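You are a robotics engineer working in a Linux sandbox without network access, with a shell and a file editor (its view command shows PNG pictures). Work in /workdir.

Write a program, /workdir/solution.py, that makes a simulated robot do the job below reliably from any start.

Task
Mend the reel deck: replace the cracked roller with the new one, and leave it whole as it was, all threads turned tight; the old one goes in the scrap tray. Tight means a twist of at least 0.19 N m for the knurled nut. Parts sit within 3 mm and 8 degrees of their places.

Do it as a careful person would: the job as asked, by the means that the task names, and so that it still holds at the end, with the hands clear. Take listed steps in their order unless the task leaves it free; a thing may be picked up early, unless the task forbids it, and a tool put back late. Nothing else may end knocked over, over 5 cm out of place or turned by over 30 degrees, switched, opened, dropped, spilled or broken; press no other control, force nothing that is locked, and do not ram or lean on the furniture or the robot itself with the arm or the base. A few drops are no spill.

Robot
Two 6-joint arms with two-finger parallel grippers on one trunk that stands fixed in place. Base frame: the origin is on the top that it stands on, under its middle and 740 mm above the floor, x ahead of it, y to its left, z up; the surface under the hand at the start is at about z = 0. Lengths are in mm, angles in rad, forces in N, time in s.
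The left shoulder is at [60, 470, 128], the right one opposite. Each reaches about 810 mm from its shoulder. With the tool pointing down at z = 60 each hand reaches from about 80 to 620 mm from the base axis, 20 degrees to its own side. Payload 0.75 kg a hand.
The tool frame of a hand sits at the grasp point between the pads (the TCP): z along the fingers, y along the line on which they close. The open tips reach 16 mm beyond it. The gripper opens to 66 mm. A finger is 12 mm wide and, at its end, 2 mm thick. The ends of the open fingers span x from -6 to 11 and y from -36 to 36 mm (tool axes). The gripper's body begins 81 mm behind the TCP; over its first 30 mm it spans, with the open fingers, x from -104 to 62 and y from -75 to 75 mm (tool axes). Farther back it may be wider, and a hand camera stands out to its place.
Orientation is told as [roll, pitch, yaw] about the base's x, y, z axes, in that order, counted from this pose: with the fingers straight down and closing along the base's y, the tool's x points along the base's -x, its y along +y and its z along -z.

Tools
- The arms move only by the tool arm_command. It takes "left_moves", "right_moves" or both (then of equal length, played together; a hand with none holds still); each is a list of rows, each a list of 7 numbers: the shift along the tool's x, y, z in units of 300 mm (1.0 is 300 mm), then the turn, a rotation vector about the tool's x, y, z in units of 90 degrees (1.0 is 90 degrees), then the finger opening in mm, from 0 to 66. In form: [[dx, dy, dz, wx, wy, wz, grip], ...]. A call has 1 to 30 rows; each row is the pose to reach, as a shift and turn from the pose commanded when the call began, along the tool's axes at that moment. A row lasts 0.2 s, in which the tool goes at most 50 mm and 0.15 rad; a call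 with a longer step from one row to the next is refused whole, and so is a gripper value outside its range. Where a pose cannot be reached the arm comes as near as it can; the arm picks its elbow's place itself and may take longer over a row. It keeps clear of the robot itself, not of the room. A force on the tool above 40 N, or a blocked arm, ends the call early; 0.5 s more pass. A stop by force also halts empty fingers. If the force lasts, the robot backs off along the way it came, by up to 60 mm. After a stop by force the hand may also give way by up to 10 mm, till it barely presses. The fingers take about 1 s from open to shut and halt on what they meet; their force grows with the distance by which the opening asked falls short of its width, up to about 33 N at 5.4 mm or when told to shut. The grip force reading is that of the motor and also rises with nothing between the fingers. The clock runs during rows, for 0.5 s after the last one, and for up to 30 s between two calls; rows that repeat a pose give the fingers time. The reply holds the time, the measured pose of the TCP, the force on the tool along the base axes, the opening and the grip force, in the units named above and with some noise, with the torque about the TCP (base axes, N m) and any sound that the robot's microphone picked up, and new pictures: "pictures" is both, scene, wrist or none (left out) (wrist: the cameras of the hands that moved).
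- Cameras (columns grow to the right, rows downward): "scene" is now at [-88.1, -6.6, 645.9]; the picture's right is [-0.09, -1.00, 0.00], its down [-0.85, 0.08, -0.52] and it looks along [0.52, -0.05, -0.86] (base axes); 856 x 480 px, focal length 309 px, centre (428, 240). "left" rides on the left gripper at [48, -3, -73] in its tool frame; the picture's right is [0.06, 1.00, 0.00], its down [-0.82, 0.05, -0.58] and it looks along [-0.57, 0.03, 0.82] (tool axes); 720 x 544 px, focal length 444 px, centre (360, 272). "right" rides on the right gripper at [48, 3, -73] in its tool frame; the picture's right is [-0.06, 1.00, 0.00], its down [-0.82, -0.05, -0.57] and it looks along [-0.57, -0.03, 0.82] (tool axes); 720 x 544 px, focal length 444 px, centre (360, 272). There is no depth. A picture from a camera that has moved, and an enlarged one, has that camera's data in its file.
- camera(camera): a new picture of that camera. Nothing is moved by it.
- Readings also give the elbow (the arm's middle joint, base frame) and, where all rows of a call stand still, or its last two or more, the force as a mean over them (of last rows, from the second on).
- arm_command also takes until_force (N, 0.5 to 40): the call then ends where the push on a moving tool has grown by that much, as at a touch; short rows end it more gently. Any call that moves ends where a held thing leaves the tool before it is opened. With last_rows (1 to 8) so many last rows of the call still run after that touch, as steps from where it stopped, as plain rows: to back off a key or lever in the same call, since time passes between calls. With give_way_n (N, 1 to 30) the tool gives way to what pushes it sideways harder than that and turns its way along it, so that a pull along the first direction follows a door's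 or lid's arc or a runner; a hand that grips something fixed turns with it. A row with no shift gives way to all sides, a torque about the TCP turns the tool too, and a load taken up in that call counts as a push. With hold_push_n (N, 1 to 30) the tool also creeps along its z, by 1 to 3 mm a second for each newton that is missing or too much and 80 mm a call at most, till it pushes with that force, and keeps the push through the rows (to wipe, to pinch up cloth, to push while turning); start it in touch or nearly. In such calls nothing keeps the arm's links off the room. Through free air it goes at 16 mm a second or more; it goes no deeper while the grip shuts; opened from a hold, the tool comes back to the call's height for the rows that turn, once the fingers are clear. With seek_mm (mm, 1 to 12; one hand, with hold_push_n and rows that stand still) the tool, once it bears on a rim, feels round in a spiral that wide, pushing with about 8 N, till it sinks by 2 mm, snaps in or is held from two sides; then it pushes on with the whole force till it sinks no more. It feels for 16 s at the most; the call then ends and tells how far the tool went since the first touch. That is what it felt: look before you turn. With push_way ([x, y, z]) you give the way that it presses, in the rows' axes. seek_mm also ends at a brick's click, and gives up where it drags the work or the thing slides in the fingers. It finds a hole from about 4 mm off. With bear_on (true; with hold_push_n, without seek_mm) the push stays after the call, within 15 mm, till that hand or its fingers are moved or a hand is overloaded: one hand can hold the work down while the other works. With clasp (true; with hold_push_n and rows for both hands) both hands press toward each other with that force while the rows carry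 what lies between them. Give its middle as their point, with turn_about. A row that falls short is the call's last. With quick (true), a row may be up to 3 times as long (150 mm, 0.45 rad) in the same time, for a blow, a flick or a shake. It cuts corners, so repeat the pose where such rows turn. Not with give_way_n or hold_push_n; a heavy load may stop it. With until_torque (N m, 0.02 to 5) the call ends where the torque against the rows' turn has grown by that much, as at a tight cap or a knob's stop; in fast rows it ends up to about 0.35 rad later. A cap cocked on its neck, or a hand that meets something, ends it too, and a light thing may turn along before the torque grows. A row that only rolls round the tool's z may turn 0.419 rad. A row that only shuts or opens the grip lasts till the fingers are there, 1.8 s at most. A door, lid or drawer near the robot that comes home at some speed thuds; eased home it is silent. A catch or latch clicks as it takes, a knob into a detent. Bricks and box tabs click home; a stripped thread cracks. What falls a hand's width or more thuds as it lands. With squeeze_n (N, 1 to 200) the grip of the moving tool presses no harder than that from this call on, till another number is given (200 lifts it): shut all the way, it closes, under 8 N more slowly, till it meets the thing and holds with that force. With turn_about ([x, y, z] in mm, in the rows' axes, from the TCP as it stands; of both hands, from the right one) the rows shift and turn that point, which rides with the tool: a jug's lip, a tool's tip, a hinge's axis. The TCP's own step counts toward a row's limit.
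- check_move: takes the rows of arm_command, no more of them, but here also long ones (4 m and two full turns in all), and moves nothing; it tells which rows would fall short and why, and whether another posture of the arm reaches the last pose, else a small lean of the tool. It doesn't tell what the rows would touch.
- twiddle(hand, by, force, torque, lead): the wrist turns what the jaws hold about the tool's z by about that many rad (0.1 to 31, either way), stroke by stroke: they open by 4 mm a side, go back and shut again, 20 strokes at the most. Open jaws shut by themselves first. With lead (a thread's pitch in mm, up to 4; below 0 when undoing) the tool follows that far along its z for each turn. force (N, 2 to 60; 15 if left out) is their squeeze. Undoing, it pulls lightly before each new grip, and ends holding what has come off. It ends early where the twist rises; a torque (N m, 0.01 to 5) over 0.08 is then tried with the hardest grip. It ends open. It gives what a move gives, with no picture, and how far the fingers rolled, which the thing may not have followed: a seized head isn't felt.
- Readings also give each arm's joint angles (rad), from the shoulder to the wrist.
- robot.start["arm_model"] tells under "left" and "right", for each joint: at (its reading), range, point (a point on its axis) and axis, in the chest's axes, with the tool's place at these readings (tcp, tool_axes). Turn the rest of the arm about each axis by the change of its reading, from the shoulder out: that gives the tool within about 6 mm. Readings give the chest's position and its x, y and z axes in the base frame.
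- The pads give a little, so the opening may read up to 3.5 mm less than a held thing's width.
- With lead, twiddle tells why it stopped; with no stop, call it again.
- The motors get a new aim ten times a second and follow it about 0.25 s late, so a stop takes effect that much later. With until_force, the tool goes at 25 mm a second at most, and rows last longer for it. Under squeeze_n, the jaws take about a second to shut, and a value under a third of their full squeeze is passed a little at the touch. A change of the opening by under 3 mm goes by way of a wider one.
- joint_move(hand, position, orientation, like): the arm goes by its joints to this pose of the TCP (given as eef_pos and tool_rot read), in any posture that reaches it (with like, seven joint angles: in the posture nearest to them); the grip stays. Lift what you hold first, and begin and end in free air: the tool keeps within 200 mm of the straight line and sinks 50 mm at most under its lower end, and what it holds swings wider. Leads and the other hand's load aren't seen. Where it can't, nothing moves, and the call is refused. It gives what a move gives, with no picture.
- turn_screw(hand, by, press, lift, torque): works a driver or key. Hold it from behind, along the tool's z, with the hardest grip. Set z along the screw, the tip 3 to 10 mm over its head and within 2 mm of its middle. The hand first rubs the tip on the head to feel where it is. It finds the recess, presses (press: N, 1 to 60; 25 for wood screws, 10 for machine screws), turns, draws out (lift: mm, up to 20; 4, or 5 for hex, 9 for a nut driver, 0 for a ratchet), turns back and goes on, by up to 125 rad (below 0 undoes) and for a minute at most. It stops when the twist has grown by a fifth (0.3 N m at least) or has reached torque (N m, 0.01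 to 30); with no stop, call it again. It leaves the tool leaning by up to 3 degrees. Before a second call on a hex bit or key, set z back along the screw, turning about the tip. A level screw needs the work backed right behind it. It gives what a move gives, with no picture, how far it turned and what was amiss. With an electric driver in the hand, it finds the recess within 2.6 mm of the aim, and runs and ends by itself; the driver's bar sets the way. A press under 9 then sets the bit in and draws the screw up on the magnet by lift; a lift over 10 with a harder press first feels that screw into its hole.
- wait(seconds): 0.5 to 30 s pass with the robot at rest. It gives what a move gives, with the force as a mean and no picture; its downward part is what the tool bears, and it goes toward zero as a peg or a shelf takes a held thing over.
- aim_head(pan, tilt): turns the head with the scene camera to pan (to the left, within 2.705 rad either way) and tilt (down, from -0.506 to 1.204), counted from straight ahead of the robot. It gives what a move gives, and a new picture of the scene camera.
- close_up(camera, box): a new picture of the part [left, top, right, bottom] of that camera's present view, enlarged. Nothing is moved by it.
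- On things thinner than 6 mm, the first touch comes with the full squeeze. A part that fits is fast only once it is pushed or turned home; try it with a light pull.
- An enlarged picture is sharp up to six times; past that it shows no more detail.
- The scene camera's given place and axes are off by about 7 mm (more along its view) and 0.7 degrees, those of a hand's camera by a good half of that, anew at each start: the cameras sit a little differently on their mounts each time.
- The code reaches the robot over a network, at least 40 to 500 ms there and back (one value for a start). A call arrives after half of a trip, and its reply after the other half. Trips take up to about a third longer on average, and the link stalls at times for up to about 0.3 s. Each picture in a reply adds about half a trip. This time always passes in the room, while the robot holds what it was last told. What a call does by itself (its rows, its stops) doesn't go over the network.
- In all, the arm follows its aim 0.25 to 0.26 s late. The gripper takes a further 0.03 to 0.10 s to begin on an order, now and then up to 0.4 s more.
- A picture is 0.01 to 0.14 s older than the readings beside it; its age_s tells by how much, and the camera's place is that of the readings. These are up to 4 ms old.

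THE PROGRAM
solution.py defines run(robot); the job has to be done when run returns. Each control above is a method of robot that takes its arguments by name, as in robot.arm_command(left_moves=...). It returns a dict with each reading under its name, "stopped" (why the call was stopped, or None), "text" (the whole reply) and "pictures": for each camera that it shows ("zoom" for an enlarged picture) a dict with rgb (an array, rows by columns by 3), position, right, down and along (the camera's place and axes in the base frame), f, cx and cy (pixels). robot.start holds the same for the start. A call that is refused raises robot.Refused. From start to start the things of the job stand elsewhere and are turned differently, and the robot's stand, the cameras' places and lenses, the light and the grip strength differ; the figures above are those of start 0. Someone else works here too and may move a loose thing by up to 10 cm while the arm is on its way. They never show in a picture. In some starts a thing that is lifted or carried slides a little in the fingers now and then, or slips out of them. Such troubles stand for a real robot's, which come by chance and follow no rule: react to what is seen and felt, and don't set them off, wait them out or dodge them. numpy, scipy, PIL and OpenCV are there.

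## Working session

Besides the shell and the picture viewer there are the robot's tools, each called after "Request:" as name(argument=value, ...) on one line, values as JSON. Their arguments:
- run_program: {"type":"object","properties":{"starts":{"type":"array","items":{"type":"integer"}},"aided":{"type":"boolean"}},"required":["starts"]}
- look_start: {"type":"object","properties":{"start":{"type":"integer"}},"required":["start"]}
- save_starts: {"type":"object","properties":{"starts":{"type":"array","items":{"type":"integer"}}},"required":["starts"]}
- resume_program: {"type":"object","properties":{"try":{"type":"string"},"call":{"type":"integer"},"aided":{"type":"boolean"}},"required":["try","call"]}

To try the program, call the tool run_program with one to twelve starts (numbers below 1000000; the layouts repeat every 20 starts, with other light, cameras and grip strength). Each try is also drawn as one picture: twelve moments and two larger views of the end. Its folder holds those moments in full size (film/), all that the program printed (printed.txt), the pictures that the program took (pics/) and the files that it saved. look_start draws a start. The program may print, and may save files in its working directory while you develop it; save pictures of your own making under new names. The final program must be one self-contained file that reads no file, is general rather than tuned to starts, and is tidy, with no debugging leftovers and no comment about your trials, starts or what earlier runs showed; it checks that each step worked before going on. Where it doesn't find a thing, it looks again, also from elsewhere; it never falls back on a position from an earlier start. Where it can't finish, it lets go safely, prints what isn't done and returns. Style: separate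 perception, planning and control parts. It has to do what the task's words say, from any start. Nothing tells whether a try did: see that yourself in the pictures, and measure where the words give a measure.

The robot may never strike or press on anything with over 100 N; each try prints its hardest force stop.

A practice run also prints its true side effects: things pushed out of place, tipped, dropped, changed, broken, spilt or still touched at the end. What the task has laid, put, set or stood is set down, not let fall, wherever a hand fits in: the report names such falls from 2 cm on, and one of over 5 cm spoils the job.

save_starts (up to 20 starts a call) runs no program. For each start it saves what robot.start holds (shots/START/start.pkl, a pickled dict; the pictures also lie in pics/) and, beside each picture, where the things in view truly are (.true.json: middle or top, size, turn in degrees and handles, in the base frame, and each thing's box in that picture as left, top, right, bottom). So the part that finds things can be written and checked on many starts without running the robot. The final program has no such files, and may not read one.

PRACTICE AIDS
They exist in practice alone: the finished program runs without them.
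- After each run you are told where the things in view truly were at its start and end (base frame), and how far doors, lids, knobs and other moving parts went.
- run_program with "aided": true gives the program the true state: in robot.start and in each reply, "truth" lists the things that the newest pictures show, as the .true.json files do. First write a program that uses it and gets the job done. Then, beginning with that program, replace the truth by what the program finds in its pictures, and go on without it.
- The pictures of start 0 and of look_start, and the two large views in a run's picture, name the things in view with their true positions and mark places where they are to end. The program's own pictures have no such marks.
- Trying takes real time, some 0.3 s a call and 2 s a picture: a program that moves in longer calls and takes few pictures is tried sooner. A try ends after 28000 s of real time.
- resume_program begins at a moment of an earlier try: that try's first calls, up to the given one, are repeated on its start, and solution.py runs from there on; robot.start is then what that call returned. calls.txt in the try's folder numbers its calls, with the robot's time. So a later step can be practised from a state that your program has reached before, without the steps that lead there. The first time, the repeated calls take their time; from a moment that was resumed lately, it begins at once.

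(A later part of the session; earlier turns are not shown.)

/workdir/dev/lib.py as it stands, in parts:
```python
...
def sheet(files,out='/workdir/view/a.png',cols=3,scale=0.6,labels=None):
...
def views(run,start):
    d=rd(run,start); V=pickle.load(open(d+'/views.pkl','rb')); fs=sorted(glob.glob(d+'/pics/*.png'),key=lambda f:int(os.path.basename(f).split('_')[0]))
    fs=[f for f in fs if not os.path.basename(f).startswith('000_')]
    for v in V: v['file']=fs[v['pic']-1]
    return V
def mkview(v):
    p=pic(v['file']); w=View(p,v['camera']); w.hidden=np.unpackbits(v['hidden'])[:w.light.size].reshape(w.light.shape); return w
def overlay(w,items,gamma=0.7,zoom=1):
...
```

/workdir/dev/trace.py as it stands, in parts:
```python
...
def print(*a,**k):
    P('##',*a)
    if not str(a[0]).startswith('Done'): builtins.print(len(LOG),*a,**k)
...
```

Request:
run_program(starts=[5,9,14,15,3,8,13,0,2,4,6,7], aided=true)

```text
start 5: the program ran to its end; ended at 1087 s after 630 calls; force stops 0; side effects: none; picture: runs/017_start5/film.png
truly, at the start (base frame, mm): new roller middle [227.0, -334.0, 20.0], turned -54.0 degrees; head cover middle [278.0, 20.0, 94.0], turned -90.0 degrees; knurled nut middle [278.0, 95.0, 104.0], turned -90.0 degrees; knurled nut middle [278.0, -55.0, 104.0], turned -90.0 degrees; scrap tray inside top [349.0, 305.0, 4.0], turned -85.0 degrees; portable reel deck middle [320.0, 20.0, 52.0], turned -90.0 degrees; scrap tray middle [349.0, 305.0, 15.0], turned -85.0 degrees; spares board middle [296.0, -310.0, 6.0], turned -95.0 degrees; reel deck leaflet middle [600.0, 144.0, 133.0], turned -86.0 degrees
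truly, at the end (base frame, mm): head cover middle [279.0, 20.0, 93.0], turned -90.0 degrees; knurled nut middle [278.0, 95.0, 104.0], turned 79.0 degrees; knurled nut middle [278.0, -55.0, 104.0], turned 102.0 degrees; cracked roller middle [351.0, 312.0, 13.0], turned -80.0 degrees; scrap tray inside top [350.0, 305.0, 4.0], turned -85.0 degrees; spares board middle [296.0, -310.0, 6.0], turned -95.0 degrees; scrap tray middle [350.0, 305.0, 15.0], turned -85.0 degrees; film viewer cord middle [164.0, -702.0, 134.0]; portable reel deck middle [320.0, 20.0, 52.0], turned -90.0 degrees; reel deck leaflet middle [600.0, 144.0, 133.0], turned -86.0 degrees
90 the left camera does not show the deck where it was; trying again
268 the new roller is not where it was seen; trying again
333 the cover slipped out of the fingers; trying again

start 9: the program ran to its end; ended at 1325 s after 769 calls; force stops 0; side effects: none; picture: runs/017_start9/film.png
truly, at the start (base frame, mm): new roller middle [336.0, -370.0, 20.0], turned 135.0 degrees; head cover middle [328.0, -30.0, 94.0], turned -90.0 degrees; knurled nut middle [328.0, 45.0, 104.0], turned -90.0 degrees; knurled nut middle [328.0, -105.0, 104.0], turned -90.0 degrees; scrap tray inside top [357.0, 312.0, 4.0], turned -58.0 degrees; portable reel deck middle [370.0, -30.0, 52.0], turned -90.0 degrees; reel deck leaflet middle [619.0, 92.0, 133.0], turned -87.0 degrees; spares board middle [340.0, -363.0, 6.0], turned -78.0 degrees; scrap tray middle [357.0, 312.0, 15.0], turned -58.0 degrees
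truly, at the end (base frame, mm): head cover middle [328.0, -31.0, 93.0], turned -90.0 degrees; knurled nut middle [328.0, 45.0, 104.0], turned -32.0 degrees; knurled nut middle [328.0, -105.0, 104.0], turned 78.0 degrees; cracked roller middle [364.0, 318.0, 13.0], turned -57.0 degrees; scrap tray inside top [358.0, 311.0, 4.0], turned -59.0 degrees; spares board middle [340.0, -363.0, 6.0], turned -78.0 degrees; scrap tray middle [358.0, 311.0, 15.0], turned -59.0 degrees; portable reel deck middle [370.0, -30.0, 52.0], turned -90.0 degrees; reel deck leaflet middle [619.0, 92.0, 133.0], turned -87.0 degrees
90 the left nut slipped out of the fingers; trying again
139 the left camera does not show the deck where it was; trying again
152 the left camera does not show the deck where it was; trying again
264 the right camera does not show the deck where it was; trying again
381 the new roller is not where it was seen; trying again

start 14: the program ran to its end; ended at 1590 s after 1068 calls; force stops 0; side effects: none; picture: runs/017_start14/film.png
truly, at the start (base frame, mm): new roller middle [191.0, -259.0, 20.0], turned 49.0 degrees; head cover middle [278.0, 20.0, 94.0], turned -90.0 degrees; knurled nut middle [278.0, 95.0, 104.0], turned -90.0 degrees; knurled nut middle [278.0, -55.0, 104.0], turned -90.0 degrees; scrap tray inside top [292.0, 355.0, 4.0], turned -59.0 degrees; portable reel deck middle [320.0, 20.0, 52.0], turned -90.0 degrees; scrap tray middle [292.0, 355.0, 15.0], turned -59.0 degrees; spares board middle [276.0, -293.0, 6.0], turned -91.0 degrees; reel deck leaflet middle [573.0, 54.0, 133.0], turned -91.0 degrees
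truly, at the end (base frame, mm): head cover middle [278.0, 19.0, 93.0], turned -90.0 degrees; knurled nut middle [278.0, 95.0, 104.0], turned 136.0 degrees; knurled nut middle [278.0, -55.0, 104.0], turned 42.0 degrees; cracked roller middle [292.0, 355.0, 13.0], turned -78.0 degrees; scrap tray inside top [294.0, 354.0, 4.0], turned -59.0 degrees; scrap tray middle [294.0, 354.0, 15.0], turned -59.0 degrees; spares board middle [276.0, -293.0, 6.0], turned -91.0 degrees; film viewer plug middle [147.0, -635.0, 215.0], turned 90.0 degrees; portable reel deck middle [320.0, 20.0, 52.0], turned -90.0 degrees; film viewer cord middle [164.0, -702.0, 134.0]; reel deck leaflet middle [579.0, 53.0, 133.0], turned -93.0 degrees
88 the left nut slipped out of the fingers; trying again
171 the right nut slipped out of the fingers; trying again
257 there is no free spot for the left nut; trying again
295 the left hand does not get to its place; trying again
352 the left nut slipped out of the fingers; trying again
789 the left nut slipped out of the fingers; trying again
857 the left nut slipped out of the fingers; trying again

start 15: the program ran to its end; ended at 877 s after 626 calls; force stops 0; side effects: none; picture: runs/017_start15/film.png
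truly, at the start (base frame, mm): new roller middle [235.0, -218.0, 20.0], turned 71.0 degrees; head cover middle [328.0, -30.0, 94.0], turned -90.0 degrees; knurled nut middle [328.0, 45.0, 104.0], turned -90.0 degrees; knurled nut middle [328.0, -105.0, 104.0], turned -90.0 degrees; scrap tray inside top [462.0, 261.0, 4.0], turned -88.0 degrees; portable reel deck middle [370.0, -30.0, 52.0], turned -90.0 degrees; scrap tray middle [462.0, 261.0, 15.0], turned -88.0 degrees; spares board middle [344.0, -346.0, 6.0], turned -95.0 degrees; reel deck leaflet middle [658.0, 10.0, 133.0], turned -92.0 degrees
truly, at the end (base frame, mm): head cover middle [328.0, -30.0, 93.0], turned -90.0 degrees; knurled nut middle [328.0, 45.0, 104.0], turned 97.0 degrees; knurled nut middle [328.0, -105.0, 104.0], turned 101.0 degrees; cracked roller middle [466.0, 268.0, 13.0], turned -69.0 degrees; scrap tray inside top [462.0, 261.0, 4.0], turned -88.0 degrees; spares board middle [344.0, -346.0, 6.0], turned -95.0 degrees; scrap tray middle [462.0, 261.0, 15.0], turned -88.0 degrees; portable reel deck middle [370.0, -30.0, 52.0], turned -90.0 degrees; film viewer cord middle [214.0, -752.0, 134.0]

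start 3: the program ran to its end; ended at 896 s after 592 calls; force stops 0; side effects: none; picture: runs/017_start3/film.png
truly, at the start (base frame, mm): new roller middle [231.0, -276.0, 20.0], turned -26.0 degrees; head cover middle [328.0, 20.0, 94.0], turned -90.0 degrees; knurled nut middle [328.0, 95.0, 104.0], turned -90.0 degrees; knurled nut middle [328.0, -55.0, 104.0], turned -90.0 degrees; scrap tray inside top [437.0, 302.0, 4.0], turned -76.0 degrees; portable reel deck middle [370.0, 20.0, 52.0], turned -90.0 degrees; spares board middle [328.0, -284.0, 6.0], turned -86.0 degrees; scrap tray middle [437.0, 302.0, 15.0], turned -76.0 degrees; reel deck leaflet middle [662.0, -12.0, 133.0], turned -95.0 degrees
truly, at the end (base frame, mm): head cover middle [328.0, 19.0, 93.0], turned -90.0 degrees; knurled nut middle [328.0, 95.0, 104.0], turned 99.0 degrees; knurled nut middle [328.0, -55.0, 104.0], turned 91.0 degrees; cracked roller middle [446.0, 310.0, 13.0], turned -80.0 degrees; scrap tray inside top [438.0, 302.0, 4.0], turned -76.0 degrees; spares board middle [328.0, -284.0, 6.0], turned -86.0 degrees; scrap tray middle [438.0, 302.0, 15.0], turned -76.0 degrees; film viewer plug middle [197.0, -635.0, 215.0], turned 90.0 degrees; film viewer cord middle [214.0, -702.0, 134.0]; film viewer take-up reel middle [312.0, -729.0, 260.0], turned to 0.0 degrees (shut 0.0, open 360.0); portable reel deck middle [370.0, 20.0, 52.0], turned -90.0 degrees
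truly, parts that move: film viewer take-up reel turns from 0 (shut) to 360 (open) degrees: 0 at the start, 0 to 0 on the way, 0 at the end

start 8: the program ran to its end; ended at 1073 s after 698 calls; force stops 0; side effects: none; picture: runs/017_start8/film.png
truly, at the start (base frame, mm): new roller middle [297.0, -315.0, 20.0], turned -28.0 degrees; head cover middle [278.0, -80.0, 94.0], turned -90.0 degrees; knurled nut middle [278.0, -5.0, 104.0], turned -90.0 degrees; knurled nut middle [278.0, -155.0, 104.0], turned -90.0 degrees; scrap tray inside top [359.0, 234.0, 4.0], turned -95.0 degrees; portable reel deck middle [320.0, -80.0, 52.0], turned -90.0 degrees; scrap tray middle [359.0, 234.0, 15.0], turned -95.0 degrees; spares board middle [296.0, -394.0, 6.0], turned -97.0 degrees; reel deck leaflet middle [620.0, -66.0, 133.0], turned -85.0 degrees
truly, at the end (base frame, mm): head cover middle [278.0, -79.0, 93.0], turned -90.0 degrees; knurled nut middle [278.0, -5.0, 104.0], turned -105.0 degrees; knurled nut middle [278.0, -155.0, 104.0], turned 100.0 degrees; cracked roller middle [355.0, 238.0, 13.0], turned -127.0 degrees; scrap tray inside top [359.0, 233.0, 4.0], turned -95.0 degrees; spares board middle [296.0, -394.0, 6.0], turned -97.0 degrees; scrap tray middle [359.0, 233.0, 15.0], turned -95.0 degrees; portable reel deck middle [320.0, -80.0, 52.0], turned -90.0 degrees
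538 the left nut does not go over its pins; trying again
574 the left nut slipped out of the fingers; trying again
595 the left nut does not come away; trying again

start 13: the program ran to its end; ended at 977 s after 634 calls; force stops 0; side effects: none; picture: runs/017_start13/film.png
truly, at the start (base frame, mm): new roller middle [193.0, -339.0, 20.0], turned -137.0 degrees; head cover middle [278.0, -30.0, 94.0], turned -90.0 degrees; knurled nut middle [278.0, 45.0, 104.0], turned -90.0 degrees; knurled nut middle [278.0, -105.0, 104.0], turned -90.0 degrees; scrap tray inside top [288.0, 300.0, 4.0], turned -95.0 degrees; portable reel deck middle [320.0, -30.0, 52.0], turned -90.0 degrees; spares board middle [293.0, -332.0, 6.0], turned -86.0 degrees; scrap tray middle [288.0, 300.0, 15.0], turned -95.0 degrees; reel deck leaflet middle [620.0, 7.0, 133.0], turned -93.0 degrees
truly, at the end (base frame, mm): head cover middle [277.0, -31.0, 93.0], turned -90.0 degrees; knurled nut middle [278.0, 45.0, 104.0], turned 98.0 degrees; knurled nut middle [278.0, -105.0, 104.0], turned 99.0 degrees; cracked roller middle [290.0, 296.0, 13.0], turned -113.0 degrees; scrap tray inside top [288.0, 297.0, 4.0], turned -95.0 degrees; scrap tray middle [288.0, 297.0, 15.0], turned -95.0 degrees; spares board middle [293.0, -332.0, 6.0], turned -86.0 degrees; portable reel deck middle [320.0, -30.0, 52.0], turned -90.0 degrees; film viewer cord middle [164.0, -752.0, 134.0]
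83 the left camera does not show the deck where it was; trying again
195 the right camera does not show the deck where it was; trying again
230 the left hand cannot get at the cracked roller; trying again

start 0: the program ran to its end; ended at 277 s after 167 calls; force stops 0; side effects: none; picture: runs/017_start0/film.png
truly, at the start (base frame, mm): new roller middle [395.0, -323.0, 20.0], turned -61.0 degrees; head cover middle [328.0, -30.0, 94.0], turned -90.0 degrees; knurled nut middle [328.0, 45.0, 104.0], turned -90.0 degrees; knurled nut middle [328.0, -105.0, 104.0], turned -90.0 degrees; scrap tray inside top [321.0, 264.0, 4.0], turned -70.0 degrees; portable reel deck middle [370.0, -30.0, 52.0], turned -90.0 degrees; scrap tray middle [321.0, 264.0, 15.0], turned -70.0 degrees; spares board middle [370.0, -383.0, 6.0], turned -96.0 degrees; reel deck leaflet middle [655.0, -11.0, 133.0], turned -91.0 degrees
truly, at the end (base frame, mm): new roller middle [395.0, -323.0, 20.0], turned -61.0 degrees; head cover middle [328.0, -30.0, 94.0], turned -90.0 degrees; knurled nut middle [292.0, 361.0, 12.0], turned 118.0 degrees; knurled nut middle [328.0, -105.0, 104.0], turned -90.0 degrees; scrap tray inside top [321.0, 258.0, 4.0], turned -69.0 degrees; scrap tray middle [321.0, 258.0, 15.0], turned -69.0 degrees; spares board middle [370.0, -383.0, 6.0], turned -96.0 degrees; film viewer plug middle [197.0, -685.0, 215.0], turned 90.0 degrees; portable reel deck middle [370.0, -30.0, 52.0], turned -90.0 degrees; film viewer cord middle [214.0, -752.0, 134.0]; film viewer take-up reel middle [312.0, -779.0, 260.0], turned to 0.0 degrees (shut 0.0, open 360.0); red tape gun middle [159.0, 774.0, 29.0], turned 10.0 degrees
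truly, parts that move: film viewer take-up reel turns from 0 (shut) to 360 (open) degrees: 0 at the start, 0 to 0 on the way, 0 at the end
89 the left camera does not show the deck where it was; trying again
106 the left camera does not show the deck where it was; trying again
122 the left camera does not show the deck where it was; trying again
138 the left camera does not show the deck where it was; trying again
167 Stopped: the left camera does not show the deck where it was. Not done: take off the left nut, take off the right nut, take off the cover, stand the nuts up, put the cracked roller in the scrap tray, fit the new roller, fit the cover, fit and tighten the right nut, fit and tighten the left nut, bring the hands clear.

start 2: the program ran to its end; ended at 911 s after 629 calls; force stops 0; side effects: none; picture: runs/017_start2/film.png
truly, at the start (base frame, mm): new roller middle [327.0, -354.0, 20.0], turned 65.0 degrees; head cover middle [328.0, -30.0, 94.0], turned -90.0 degrees; knurled nut middle [328.0, 45.0, 104.0], turned -90.0 degrees; knurled nut middle [328.0, -105.0, 104.0], turned -90.0 degrees; scrap tray inside top [461.0, 312.0, 4.0], turned -80.0 degrees; portable reel deck middle [370.0, -30.0, 52.0], turned -90.0 degrees; spares board middle [360.0, -335.0, 6.0], turned -95.0 degrees; scrap tray middle [461.0, 312.0, 15.0], turned -80.0 degrees; reel deck leaflet middle [677.0, -19.0, 133.0], turned -88.0 degrees
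truly, at the end (base frame, mm): head cover middle [329.0, -29.0, 93.0], turned -90.0 degrees; knurled nut middle [328.0, 45.0, 104.0], turned 92.0 degrees; knurled nut middle [328.0, -105.0, 104.0], turned 104.0 degrees; cracked roller middle [466.0, 320.0, 13.0], turned -66.0 degrees; scrap tray inside top [461.0, 311.0, 4.0], turned -80.0 degrees; spares board middle [360.0, -335.0, 6.0], turned -95.0 degrees; scrap tray middle [461.0, 311.0, 15.0], turned -80.0 degrees; portable reel deck middle [370.0, -30.0, 52.0], turned -90.0 degrees; film viewer cord middle [214.0, -752.0, 134.0]
92 the left camera does not show the deck where it was; trying again
186 the right camera does not show the deck where it was; trying again

start 4: the program ran to its end; ended at 1133 s after 730 calls; force stops 0; side effects: none; picture: runs/017_start4/film.png
truly, at the start (base frame, mm): new roller middle [381.0, -307.0, 20.0], turned -8.0 degrees; head cover middle [328.0, 20.0, 94.0], turned -90.0 degrees; knurled nut middle [328.0, 95.0, 104.0], turned -90.0 degrees; knurled nut middle [328.0, -55.0, 104.0], turned -90.0 degrees; scrap tray inside top [326.0, 343.0, 4.0], turned -120.0 degrees; portable reel deck middle [370.0, 20.0, 52.0], turned -90.0 degrees; spares board middle [376.0, -325.0, 6.0], turned -90.0 degrees; scrap tray middle [326.0, 343.0, 15.0], turned -120.0 degrees; reel deck leaflet middle [656.0, -53.0, 133.0], turned -88.0 degrees
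truly, at the end (base frame, mm): head cover middle [327.0, 19.0, 93.0], turned -90.0 degrees; knurled nut middle [328.0, 95.0, 104.0], turned 39.0 degrees; knurled nut middle [328.0, -55.0, 104.0], turned 102.0 degrees; cracked roller middle [331.0, 346.0, 13.0], turned -80.0 degrees; scrap tray inside top [328.0, 342.0, 4.0], turned -120.0 degrees; scrap tray middle [328.0, 342.0, 15.0], turned -120.0 degrees; spares board middle [376.0, -325.0, 6.0], turned -90.0 degrees; film viewer plug middle [197.0, -635.0, 215.0], turned 90.0 degrees; film viewer cord middle [214.0, -702.0, 134.0]; film viewer take-up reel middle [312.0, -729.0, 260.0], turned to 0.0 degrees (shut 0.0, open 360.0); portable reel deck middle [370.0, 20.0, 52.0], turned -90.0 degrees
truly, parts that move: film viewer take-up reel turns from 0 (shut) to 360 (open) degrees: 0 at the start, 0 to 0 on the way, 0 at the end

start 6: the program ran to its end; ended at 1082 s after 753 calls; force stops 0; side effects: none; picture: runs/017_start6/film.png
truly, at the start (base frame, mm): new roller middle [214.0, -251.0, 20.0], turned -140.0 degrees; head cover middle [278.0, 20.0, 94.0], turned -90.0 degrees; knurled nut middle [278.0, 95.0, 104.0], turned -90.0 degrees; knurled nut middle [278.0, -55.0, 104.0], turned -90.0 degrees; scrap tray inside top [415.0, 337.0, 4.0], turned -84.0 degrees; portable reel deck middle [320.0, 20.0, 52.0], turned -90.0 degrees; reel deck leaflet middle [595.0, -11.0, 133.0], turned -89.0 degrees; spares board middle [316.0, -291.0, 6.0], turned -86.0 degrees; scrap tray middle [415.0, 337.0, 15.0], turned -84.0 degrees
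truly, at the end (base frame, mm): head cover middle [278.0, 19.0, 93.0], turned -90.0 degrees; knurled nut middle [278.0, 95.0, 104.0], turned -82.0 degrees; knurled nut middle [278.0, -55.0, 104.0], turned 100.0 degrees; cracked roller middle [416.0, 341.0, 13.0], turned -78.0 degrees; scrap tray inside top [416.0, 336.0, 4.0], turned -84.0 degrees; spares board middle [316.0, -291.0, 6.0], turned -86.0 degrees; scrap tray middle [416.0, 336.0, 15.0], turned -84.0 degrees; film viewer plug middle [147.0, -635.0, 215.0], turned 90.0 degrees; film viewer cord middle [164.0, -702.0, 134.0]; film viewer take-up reel middle [262.0, -729.0, 260.0], turned to 0.0 degrees (shut 0.0, open 360.0); portable reel deck middle [320.0, 20.0, 52.0], turned -90.0 degrees
truly, parts that move: film viewer take-up reel turns from 0 (shut) to 360 (open) degrees: 0 at the start, 0 to 0 on the way, 0 at the end
255 the cracked roller is not where it was seen; trying again
273 the cracked roller is not where it was seen; trying again
289 the cracked roller is not where it was seen; trying again

start 7: the program ran to its end; ended at 1018 s after 685 calls; force stops 1, the hardest at 40 N; side effects: none; picture: runs/017_start7/film.png
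truly, at the start (base frame, mm): new roller middle [282.0, -271.0, 20.0], turned 141.0 degrees; head cover middle [328.0, -30.0, 94.0], turned -90.0 degrees; knurled nut middle [328.0, 45.0, 104.0], turned -90.0 degrees; knurled nut middle [328.0, -105.0, 104.0], turned -90.0 degrees; scrap tray inside top [332.0, 245.0, 4.0], turned -76.0 degrees; portable reel deck middle [370.0, -30.0, 52.0], turned -90.0 degrees; scrap tray middle [332.0, 245.0, 15.0], turned -76.0 degrees; spares board middle [369.0, -362.0, 6.0], turned -87.0 degrees; reel deck leaflet middle [672.0, 60.0, 133.0], turned -93.0 degrees
truly, at the end (base frame, mm): head cover middle [329.0, -30.0, 93.0], turned -90.0 degrees; knurled nut middle [328.0, 45.0, 104.0], turned 98.0 degrees; knurled nut middle [328.0, -105.0, 104.0], turned 97.0 degrees; cracked roller middle [339.0, 252.0, 13.0], turned -69.0 degrees; scrap tray inside top [334.0, 246.0, 4.0], turned -76.0 degrees; spares board middle [369.0, -362.0, 6.0], turned -87.0 degrees; scrap tray middle [334.0, 246.0, 15.0], turned -76.0 degrees; film viewer plug middle [197.0, -685.0, 215.0], turned 90.0 degrees; portable reel deck middle [370.0, -30.0, 52.0], turned -90.0 degrees; film viewer cord middle [214.0, -752.0, 134.0]; film viewer take-up reel middle [312.0, -779.0, 260.0], turned to 0.0 degrees (shut 0.0, open 360.0)
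truly, parts that move: film viewer take-up reel turns from 0 (shut) to 360 (open) degrees: 0 at the start, 0 to 0 on the way, 0 at the end
93 the left camera does not show the deck where it was; trying again
297 the right hand met something on its way; trying again
308 the new roller is not where it was seen; trying again
```

```bash
cd /workdir; grep -n "" runs/017_start0/trace.txt | sed -n 14,70p | cut -c1-260
```

```text
14:[44 t67] stroke -> True wrist -2.60 Mz -0.08 w 25.0 tcp [ 0.44 -1.6 28.41] [([328.0, 45.0, 108.0], 15.0)]
15:[53 t82] stroke -> True wrist -2.59 Mz -0.05 w 25.0 tcp [-0.66 0.6 28.61] [([328.0, 45.0, 109.0], -48.0)]
16:[60 t94] stroke -> True wrist -2.60 Mz -0.07 w 25.2 tcp [ 0.44 0.1 29.71] [([328.0, 45.0, 109.0], -112.0)]
17:[67 t106] stroke -> True wrist -2.60 Mz -0.07 w 25.0 tcp [-0.16 -0.2 29.81] [([328.0, 45.0, 110.0], -176.0)]
18:[72 t117] stroke -> True wrist -2.60 Mz -0.03 w 25.2 tcp [-0.16 0.5 31.91] [([328.0, 45.0, 110.0], 122.0)]
19:[75 t120]  look pic12 tcp [-42.15 75.75 132.68] Fz -5.1 deck 134/150 d[ 0.02 0.25 -0.03] 0.10deg
20:[75 t120] sight -> True 66/85 left nut at [-42.04 75.6 99.73] tilt 0.8 | T [328.0, 45.0, 110.0] err [-0. 0.4 1.2] yaw 122.0 tilt 0
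21:[75 t120] pick left left nut
22:[77 t121]   look pic13 tcp [-42.98 74.61 181.3 ] Fz -6.3 deck 156/164 d[ 0.17 -0.43 0.52] 0.24deg
23:[77 t121]  sight -> True 83/85 83/85 (2.8s) left nut at [-41.73 75.81 100.03] tilt 1.6 | T [328.0, 45.0, 110.0] err [-0. 0.7 1.5] yaw 122.0 tilt 0
24:[79 t126]   look pic14 tcp [-43.42 75.38 153.27] Fz 3.5 deck 141/152 d[-0.24 0.07 -0.13] 0.25deg
25:[79 t126]  sight -> True 75/86 left nut at [-41.74 75.78 100.48] tilt 1.9 | T [328.0, 45.0, 110.0] err [-0.1 0.7 2. ] yaw 122.0 tilt 0
26:[82 t130]  pull -> True Fz -7.2
27:[84 t131]  look pic15 tcp [-43.19 74.67 144.06] Fz -7.0 deck 94/101 d[ 0.02 -0.11 0.19] 0.14deg held 46/61 [-1.15 0.16 24.11] [-1.1 0.6] w25.0 left nut at [-41.49 74.63 119.98] tilt 1.3 | T [328.0, 44.0, 131.0] err [0.4 0.4 0.5] yaw 122.0 tilt 0
28:[84 t131] put_aside left left nut
29:[85 t131]  set_down left nut [371.51 29.69 62.6 ] yaw 3.14
30:[85 t131]   carry left left nut
31:[89 t140]   look pic17 tcp [ 9.41 69.35 100.26] Fz 1.5 deck 26/61 d[0. 0. 0.] 0.00deg held 57/61 [-0.97 0.13 23.49] [-0.8 0.4] w25.0 left nut at [-41.49 74.63 119.98] tilt 1.3 | T [379.0, 39.0, 87.0] err [-50.6 5.4 44.5] yaw -24.0 tilt 2
32:[89 t140] ## the left camera does not show the deck where it was; trying again
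33:[90 t143] snapshot 2 trouble call 90
34:[94 t150] find_deck -> True 331/356 (array([363.41, -38.51, 0. ]), np.float64(-0.08553269207701143))
35:[94 t150] find_tray -> True [317. 259.72 0. ]
36:[94 t150] put_aside left left nut
37:[95 t150]  set_down left nut [371.51 29.48 62.6 ] yaw 3.14
38:[95 t150]   carry left left nut
39:[106 t168]   look pic20 tcp [ 9.22 68.26 100.06] Fz -2.5 deck 29/61 d[0. 0. 0.] 0.00deg held 56/60 [-1.24 0.1 23.49] [-0.7 0.5] w25.0 left nut at [-41.49 74.63 119.98] tilt 1.3 | T [378.0, 38.0, 86.0] err [-49.6 6.4 45.5] yaw -25.0 tilt 2
40:[106 t168] ## the left camera does not show the deck where it was; trying again
41:[107 t171] snapshot 3 trouble call 107
42:[110 t177] find_deck -> True 332/356 (array([363.47, -38.51, 0. ]), np.float64(-0.07034365911283225))
43:[110 t177] find_tray -> True [316.62 259.86 0. ]
44:[110 t177] put_aside left left nut
45:[111 t177]  set_down left nut [371.55 29.48 62.6 ] yaw 3.14
46:[111 t177]   carry left left nut
47:[122 t196]   look pic23 tcp [ 9.18 68.56 104.96] Fz -6.3 deck 30/58 d[0. 0. 0.] 0.00deg held 53/60 [-1.65 -0.06 23.49] [-0.2 1.1] w25.0 left nut at [-41.49 74.63 119.98] tilt 1.3 | T [378.0, 38.0, 91.0] err [-49.6 6.4 40.5] yaw -25.0 tilt 1
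48:[122 t196] ## the left camera does not show the deck where it was; trying again
49:[123 t198] snapshot 4 trouble call 123
50:[126 t205] find_deck -> True 332/356 (array([363.45, -38.53, 0. ]), np.float64(-0.09105582455975815))
51:[126 t205] find_tray -> True [316.74 259.85 0. ]
52:[126 t205] put_aside left left nut
53:[127 t205]  set_down left nut [371.56 29.46 62.6 ] yaw 3.14
54:[127 t205]   carry left left nut
55:[138 t222]   look pic26 tcp [ 8.98 67.88 102.66] Fz -6.6 deck 30/60 d[0. 0. 0.] 0.00deg held 49/60 [-1.98 -0.11 23.43] [0.3 1.3] w25.0 left nut at [-41.49 74.63 119.98] tilt 1.3 | T [378.0, 38.0, 89.0] err [-49.6 6.4 42.5] yaw -25.0 tilt 1
56:[138 t222] ## the left camera does not show the deck where it was; trying again
57:[139 t225] snapshot 5 trouble call 139
58:[143 t233] find_deck -> True 332/356 (array([363.5, -38.5, 0. ]), np.float64(-0.0723101120101704))
59:[143 t233] find_tray -> True [316.72 259.96 0. ]
60:[143 t233] put_aside left left nut
61:[144 t233]  set_down left nut [371.59 29.49 62.6 ] yaw 3.14
62:[144 t233]   carry left left nut
63:[155 t251]   look pic29 tcp [ 9.55 67.45 100.66] Fz -3.6 deck 30/64 d[0. 0. 0.] 0.00deg held 54/60 [-2.67 -0.04 23.52] [0.9 1.3] w25.0 left nut at [-41.49 74.63 119.98] tilt 1.3 | T [378.0, 37.0, 87.0] err [-49.6 7.4 44.5] yaw -26.0 tilt 1
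64:[156 t253] snapshot 6 trouble call 156
65:[156 t253] snapshot 7 trouble call 156
66:[156 t253] put_aside left left nut
67:[157 t253]  set_down left nut [371.59 29.49 62.6 ] yaw 3.14
68:[157 t253]   carry left left nut
69:[160 t256]   look pic31 tcp [ 11.04 69.65 101.06] Fz -7.0 deck 33/67 d[0. 0. 0.] 0.00deg held 52/60 [-2.57 0.13 23.63] [0.4 0.8] w25.0 left nut at [-41.49 74.63 119.98] tilt 1.3 | T [380.0, 39.0, 88.0] err [-51.6 5.4 43.5] yaw -26.0 tilt 2
70:[164 t274] >> arm_command stopped in row 27 (left hand): the force on the tool changed by as much as was asked; the commanded pose now lies on the row's line, as far along as the tool got
```

```bash
cd /workdir && for s in 5 9 13 2 7; do echo == $s; grep -B4 "does not show the deck" runs/017_start$s/trace.txt | cut -c1-250; done; cat dev/lib.py dev/v1.py
```

```text
== 5
[86 t159] put_aside left left nut
[87 t159]  set_down left nut [312.71 99.66 62.6 ] yaw -3.13
[87 t159]   carry left left nut
[90 t168]   look pic17 tcp [ 9.86 68.46 103.97] Fz 4.1 deck 32/65 d[0. 0. 0.] 0.00deg held 52/60 [-1.03 0.25 25. ] [ 0.7 -0.1] w25.1 left nut at [-41.29 74.12 114. ] tilt 1.0 | T [329.0, 88.0, 89.0] err [-50.3 5.9 36.5] yaw -27.0 tilt 1
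[90 t168] ## the left camera does not show the deck where it was; trying again
== 9
[135 t249] put_aside left left nut
[136 t249]  set_down left nut [381.59 43.34 62.6 ] yaw 3.14
[136 t249]   carry left left nut
[139 t258]   look pic25 tcp [ 9.65 68.36 103.16] Fz 1.1 deck 30/68 d[0. 0. 0.] 0.00deg held 53/61 [-0.5 0.02 26.51] [-0.7 0.6] w25.1 left nut at [-42.86 74.52 114.32] tilt 0.5 | T [380.0, 38.0, 88.0] err [-52.8 6.5 37.8] yaw -152.0 tilt 1
[139 t258] ## the left camera does not show the deck where it was; trying again
--
[143 t268] put_aside left left nut
[144 t268]  set_down left nut [381.71 43.21 62.6 ] yaw 3.14
[144 t268]   carry left left nut
[152 t286]   look pic28 tcp [ 9.24 68.58 103.66] Fz 2.0 deck 30/60 d[0. 0. 0.] 0.00deg held 51/61 [-1.22 -0.09 26.58] [0.9 1. ] w25.1 left nut at [-42.86 74.52 114.32] tilt 0.5 | T [379.0, 38.0, 88.0] err [-51.8 6.5 37.8] yaw -153.0 tilt 0
[152 t286] ## the left camera does not show the deck where it was; trying again
--
[260 t486] put_aside right right nut
[261 t486]  set_down right nut [381.55 -92.68 62.6 ] yaw 3.14
[261 t486]   carry right right nut
[264 t495]   look pic41 tcp [ 8.9 -68.2 106.39] Fz 4.9 deck 23/54 d[0. 0. 0.] 0.00deg held 47/61 [-0.83 -0.42 23.9 ] [2.4 0.8] w24.8 right nut at [-41.99 -75.44 114.51] tilt 1.2 | T [379.0, -98.0, 93.0] err [-51. -7.2 33. ] yaw -98.0 tilt 1
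[264 t495] ## the right camera does not show the deck where it was; trying again
== 13
[79 t132] put_aside left left nut
[80 t132]  set_down left nut [339.87 42.12 62.6 ] yaw 3.14
[80 t132]   carry left left nut
[83 t141]   look pic15 tcp [ 9.21 68.22 102.32] Fz 3.5 deck 28/58 d[0. 0. 0.] 0.00deg held 47/61 [-0.85 0.01 24.43] [0.6 0.7] w24.9 left nut at [-40.99 75.3 113.8 ] tilt 1.4 | T [329.0, 37.0, 89.0] err [-49.9 8. 36.3] yaw -24.0 tilt 1
[83 t141] ## the left camera does not show the deck where it was; trying again
--
[189 t320]  pick right cover
[193 t328]    look pic30 tcp [-41.69 -2.97 163.64] Fz -4.5 deck 90/109 d[ 0.03 -2.48 -2.73] 1.35deg
[193 t328]   sight -> True 80/88 (4.7s) 80/88 (4.7s) cover at [-41.5 -0.41 77.98] tilt 1.8 | T [278.0, -30.0, 94.0] err [ 0.5 -0.8 -2.5] yaw -90.0 tilt 0
[195 t334]    look pic31 tcp [-41.89 -2.97 134.24] Fz 4.6 deck 18/41 d[0. 0. 0.] 0.00deg
[195 t334] ## the right camera does not show the deck where it was; trying again
== 2
[88 t134] put_aside left left nut
[89 t134]  set_down left nut [388.11 43.43 62.6 ] yaw -3.14
[89 t134]   carry left left nut
[92 t141]   look pic17 tcp [ 8.38 69.01 101.82] Fz 1.1 deck 34/74 d[0. 0. 0.] 0.00deg held 50/60 [-0.54 -0.07 25.54] [0.1 0.8] w24.8 left nut at [-42.7 76.21 115.73] tilt 0.5 | T [378.0, 39.0, 87.0] err [-50.6 7.2 40.2] yaw -29.0 tilt 1
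[92 t141] ## the left camera does not show the deck where it was; trying again
--
[181 t290] put_aside right right nut
[182 t290]  set_down right nut [388.5 -92.62 62.6 ] yaw -3.14
[182 t290]   carry right right nut
[186 t298]   look pic30 tcp [ 9.25 -68.86 101.95] Fz 5.0 deck 30/65 d[0. 0. 0.] 0.00deg held 49/59 [-1.19 -0.2 21.98] [3. 0.3] w24.8 right nut at [-41.26 -75.66 119.79] tilt 1.0 | T [379.0, -98.0, 91.0] err [-50.3 -7.5 40.3] yaw -90.0 tilt 2
[186 t298] ## the right camera does not show the deck where it was; trying again
== 7
[88 t139] put_aside left left nut
[89 t139]  set_down left nut [377.57 39.25 62.6 ] yaw 3.14
[89 t139]   carry left left nut
[93 t148]   look pic17 tcp [ 8.74 68.07 103.11] Fz 2.3 deck 31/63 d[0. 0. 0.] 0.00deg held 50/60 [-0.14 0.15 25.54] [0.5 0.2] w24.9 left nut at [-42.28 75.66 117.73] tilt 0.7 | T [379.0, 38.0, 87.0] err [-51.2 7.5 42.2] yaw -24.0 tilt 1
[93 t148] ## the left camera does not show the deck where it was; trying again
import sys,glob,json,os,pickle
from PIL import Image, ImageDraw
for f in sorted(glob.glob('/workdir/src/[a-z]_*.py')): exec(compile(open(f).read(),f,'exec'))
np.set_printoptions(linewidth=200,suppress=True,precision=2)
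def rdir(run): return glob.glob(f'/workdir/runs/{run:03d}_*')[0]
def load(run): return pickle.load(open(rdir(run)+'/log.pkl','rb'))
def pic(f):
    j=json.load(open(f[:-4]+'.json')); p={k:(np.array(v) if isinstance(v,list) else v) for k,v in j.items()}
    p['rgb']=np.array(Image.open(f).convert('RGB')); return p
def sheet(files,out='/workdir/view/a.png',cols=3,scale=0.6,labels=None):
    ims=[Image.open(f).convert('RGB') if isinstance(f,str) else Image.fromarray(f) for f in files]
    w=int(max(i.width for i in ims)*scale); h=int(max(i.height for i in ims)*scale)
    W=Image.new('RGB',(w*cols,h*((len(ims)+cols-1)//cols))); d=ImageDraw.Draw(W)
    for k,im in enumerate(ims):
        W.paste(im.resize((int(im.width*scale),int(im.height*scale)),Image.LANCZOS),((k%cols)*w,(k//cols)*h))
        lab=labels[k] if labels else (os.path.basename(files[k]) if isinstance(files[k],str) else '')
        d.text(((k%cols)*w+3,(k//cols)*h+3),str(lab),fill=(255,255,0))
    W.save(out)
def crop(view,centre,half,zoom,pts=(),gamma=0.7):
    u,v=np.round(view.project(np.array(centre,float))).astype(int)
    im=cv2.copyMakeBorder(view.rgb,half,half,half,half,cv2.BORDER_CONSTANT)
    u=int(np.clip(u,0,view.rgb.shape[1])); v=int(np.clip(v,0,view.rgb.shape[0]))
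    im=cv2.resize(im[v:v+2*half,u:u+2*half],None,fx=zoom,fy=zoom,interpolation=cv2.INTER_CUBIC)
    im=(255*(im/255.)**gamma).astype(np.uint8)
    cols=[(0,255,0),(255,0,255),(0,255,255),(255,255,0),(255,0,0),(80,80,255)]
    for k,P in enumerate(pts):
        for q in view.project(np.array(P,float).reshape(-1,3)):
            q=(q-(u-half,v-half)+0.5)*zoom-0.5
            cv2.circle(im,(int(round(q[0])),int(round(q[1]))),1,cols[k%6],-1)
    return im
def circ(c,r,n=24):
    a=np.arange(n)*2*np.pi/n; return np.array(c)+r*np.c_[np.cos(a),np.sin(a),0*a]
def rd(run,start): return f'/workdir/runs/{run:03d}_start{start}'
def views(run,start):
    d=rd(run,start); V=pickle.load(open(d+'/views.pkl','rb')); fs=sorted(glob.glob(d+'/pics/*.png'),key=lambda f:int(os.path.basename(f).split('_')[0]))
    fs=[f for f in fs if not os.path.basename(f).startswith('000_')]
    for v in V: v['file']=fs[v['pic']-1]
    return V
def mkview(v):
    p=pic(v['file']); w=View(p,v['camera']); w.hidden=np.unpackbits(v['hidden'])[:w.light.size].reshape(w.light.shape); return w
def overlay(w,items,gamma=0.7,zoom=1):
    im=(255*(w.rgb/255.)**gamma).astype(np.uint8)
    im=cv2.resize(im,None,fx=zoom,fy=zoom,interpolation=cv2.INTER_CUBIC)
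    for w,outline,place in items:
        pts,px,n,ok,shown=find_edges(w,outline,place,3); uv=w.project(pts)
        for q,r,o,s,nn in zip(uv,px,ok,shown,n):
            if s: cv2.circle(im,tuple(np.round((q+.5)*zoom-.5).astype(int)),2,(0,255,0) if o and abs((q-r)@nn)<1.2 else (255,0,255),-1)
    return im

def show(V,half=80,zoom=3,cols=4):
    ims=[];labs=[]
    for v in V:
        w=mkview(v); sh=globals()[v['args'][0]]
        o=overlay(w,[(w,sh.outline,v['place'])],zoom=zoom,gamma=.6); h=int(half*zoom)
        u,vv=np.round(w.project(apply(v['place'],(0,0,12)))*zoom).astype(int); o=cv2.copyMakeBorder(o,h,h,h,h,cv2.BORDER_CONSTANT)
        u=np.clip(u,0,o.shape[1]-2*h); vv=np.clip(vv,0,o.shape[0]-2*h)
        ims.append(o[vv:vv+2*h,u:u+2*h]); labs.append(f"{os.path.basename(v['file'])} p{v['pic']} {v['fn']} {v['found']}/{v['shown']}")
    sheet(ims,cols=cols,scale=1,labels=labs)
exec(open('/workdir/dev/lib.py').read())
def pics(run,start):
    fs=sorted(glob.glob(rd(run,start)+'/pics/*.png'),key=lambda f:int(os.path.basename(f).split('_')[0]))
    return [None]+[f for f in fs if not os.path.basename(f).startswith('000_')]
if __name__=='__main__':
    run,start,scale,cols=int(sys.argv[1]),int(sys.argv[2]),float(sys.argv[3]),int(sys.argv[4]); F=pics(run,start)
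    sheet([F[int(k)] for k in sys.argv[5:]],cols=cols,scale=scale,labels=['p'+k for k in sys.argv[5:]])
```

```bash
cd /workdir && cat > dev/x1.py <<'E'
exec(open('/workdir/dev/lib.py').read())
run=int(sys.argv[1]); ims=[];labs=[]
for a in sys.argv[2:]:
    s,p=map(int,a.split(':'))
    V=[v for v in views(run,s) if v['pic']==p and v['fn']=='fit_deck']
    v=V[0]; w=mkview(v); ims.append(overlay(w,[(w,globals()[v['args'][0]],v['place'])])); labs.append(f"{a} "+' '.join(f"{v['found']}/{v['shown']}" for v in V))
    print(a,[(v['found'],v['shown'],(v['place']-v['args'][1])[:3,3].round(1)) for v in V])
sheet(ims,cols=2,scale=1,labels=labs)
E
python3 dev/x1.py 17 0:17 9:41 13:31 2:30
```

```text
0:17 [(26, 61, array([-1.9, -1.3,  1. ])), (26, 61, array([-1.7, -1.5,  1.3]))]
9:41 [(24, 55, array([-1.1,  0.4,  0.3])), (23, 54, array([-9.1, -3.1, -5.2]))]
13:31 [(18, 35, array([ 0.1, -0.3,  0. ])), (18, 41, array([ 4.7,  8.8, -5.8]))]
2:30 [(31, 66, array([-1. , -0. ,  0.1])), (30, 65, array([-1. , -0. ,  0.1]))]
```

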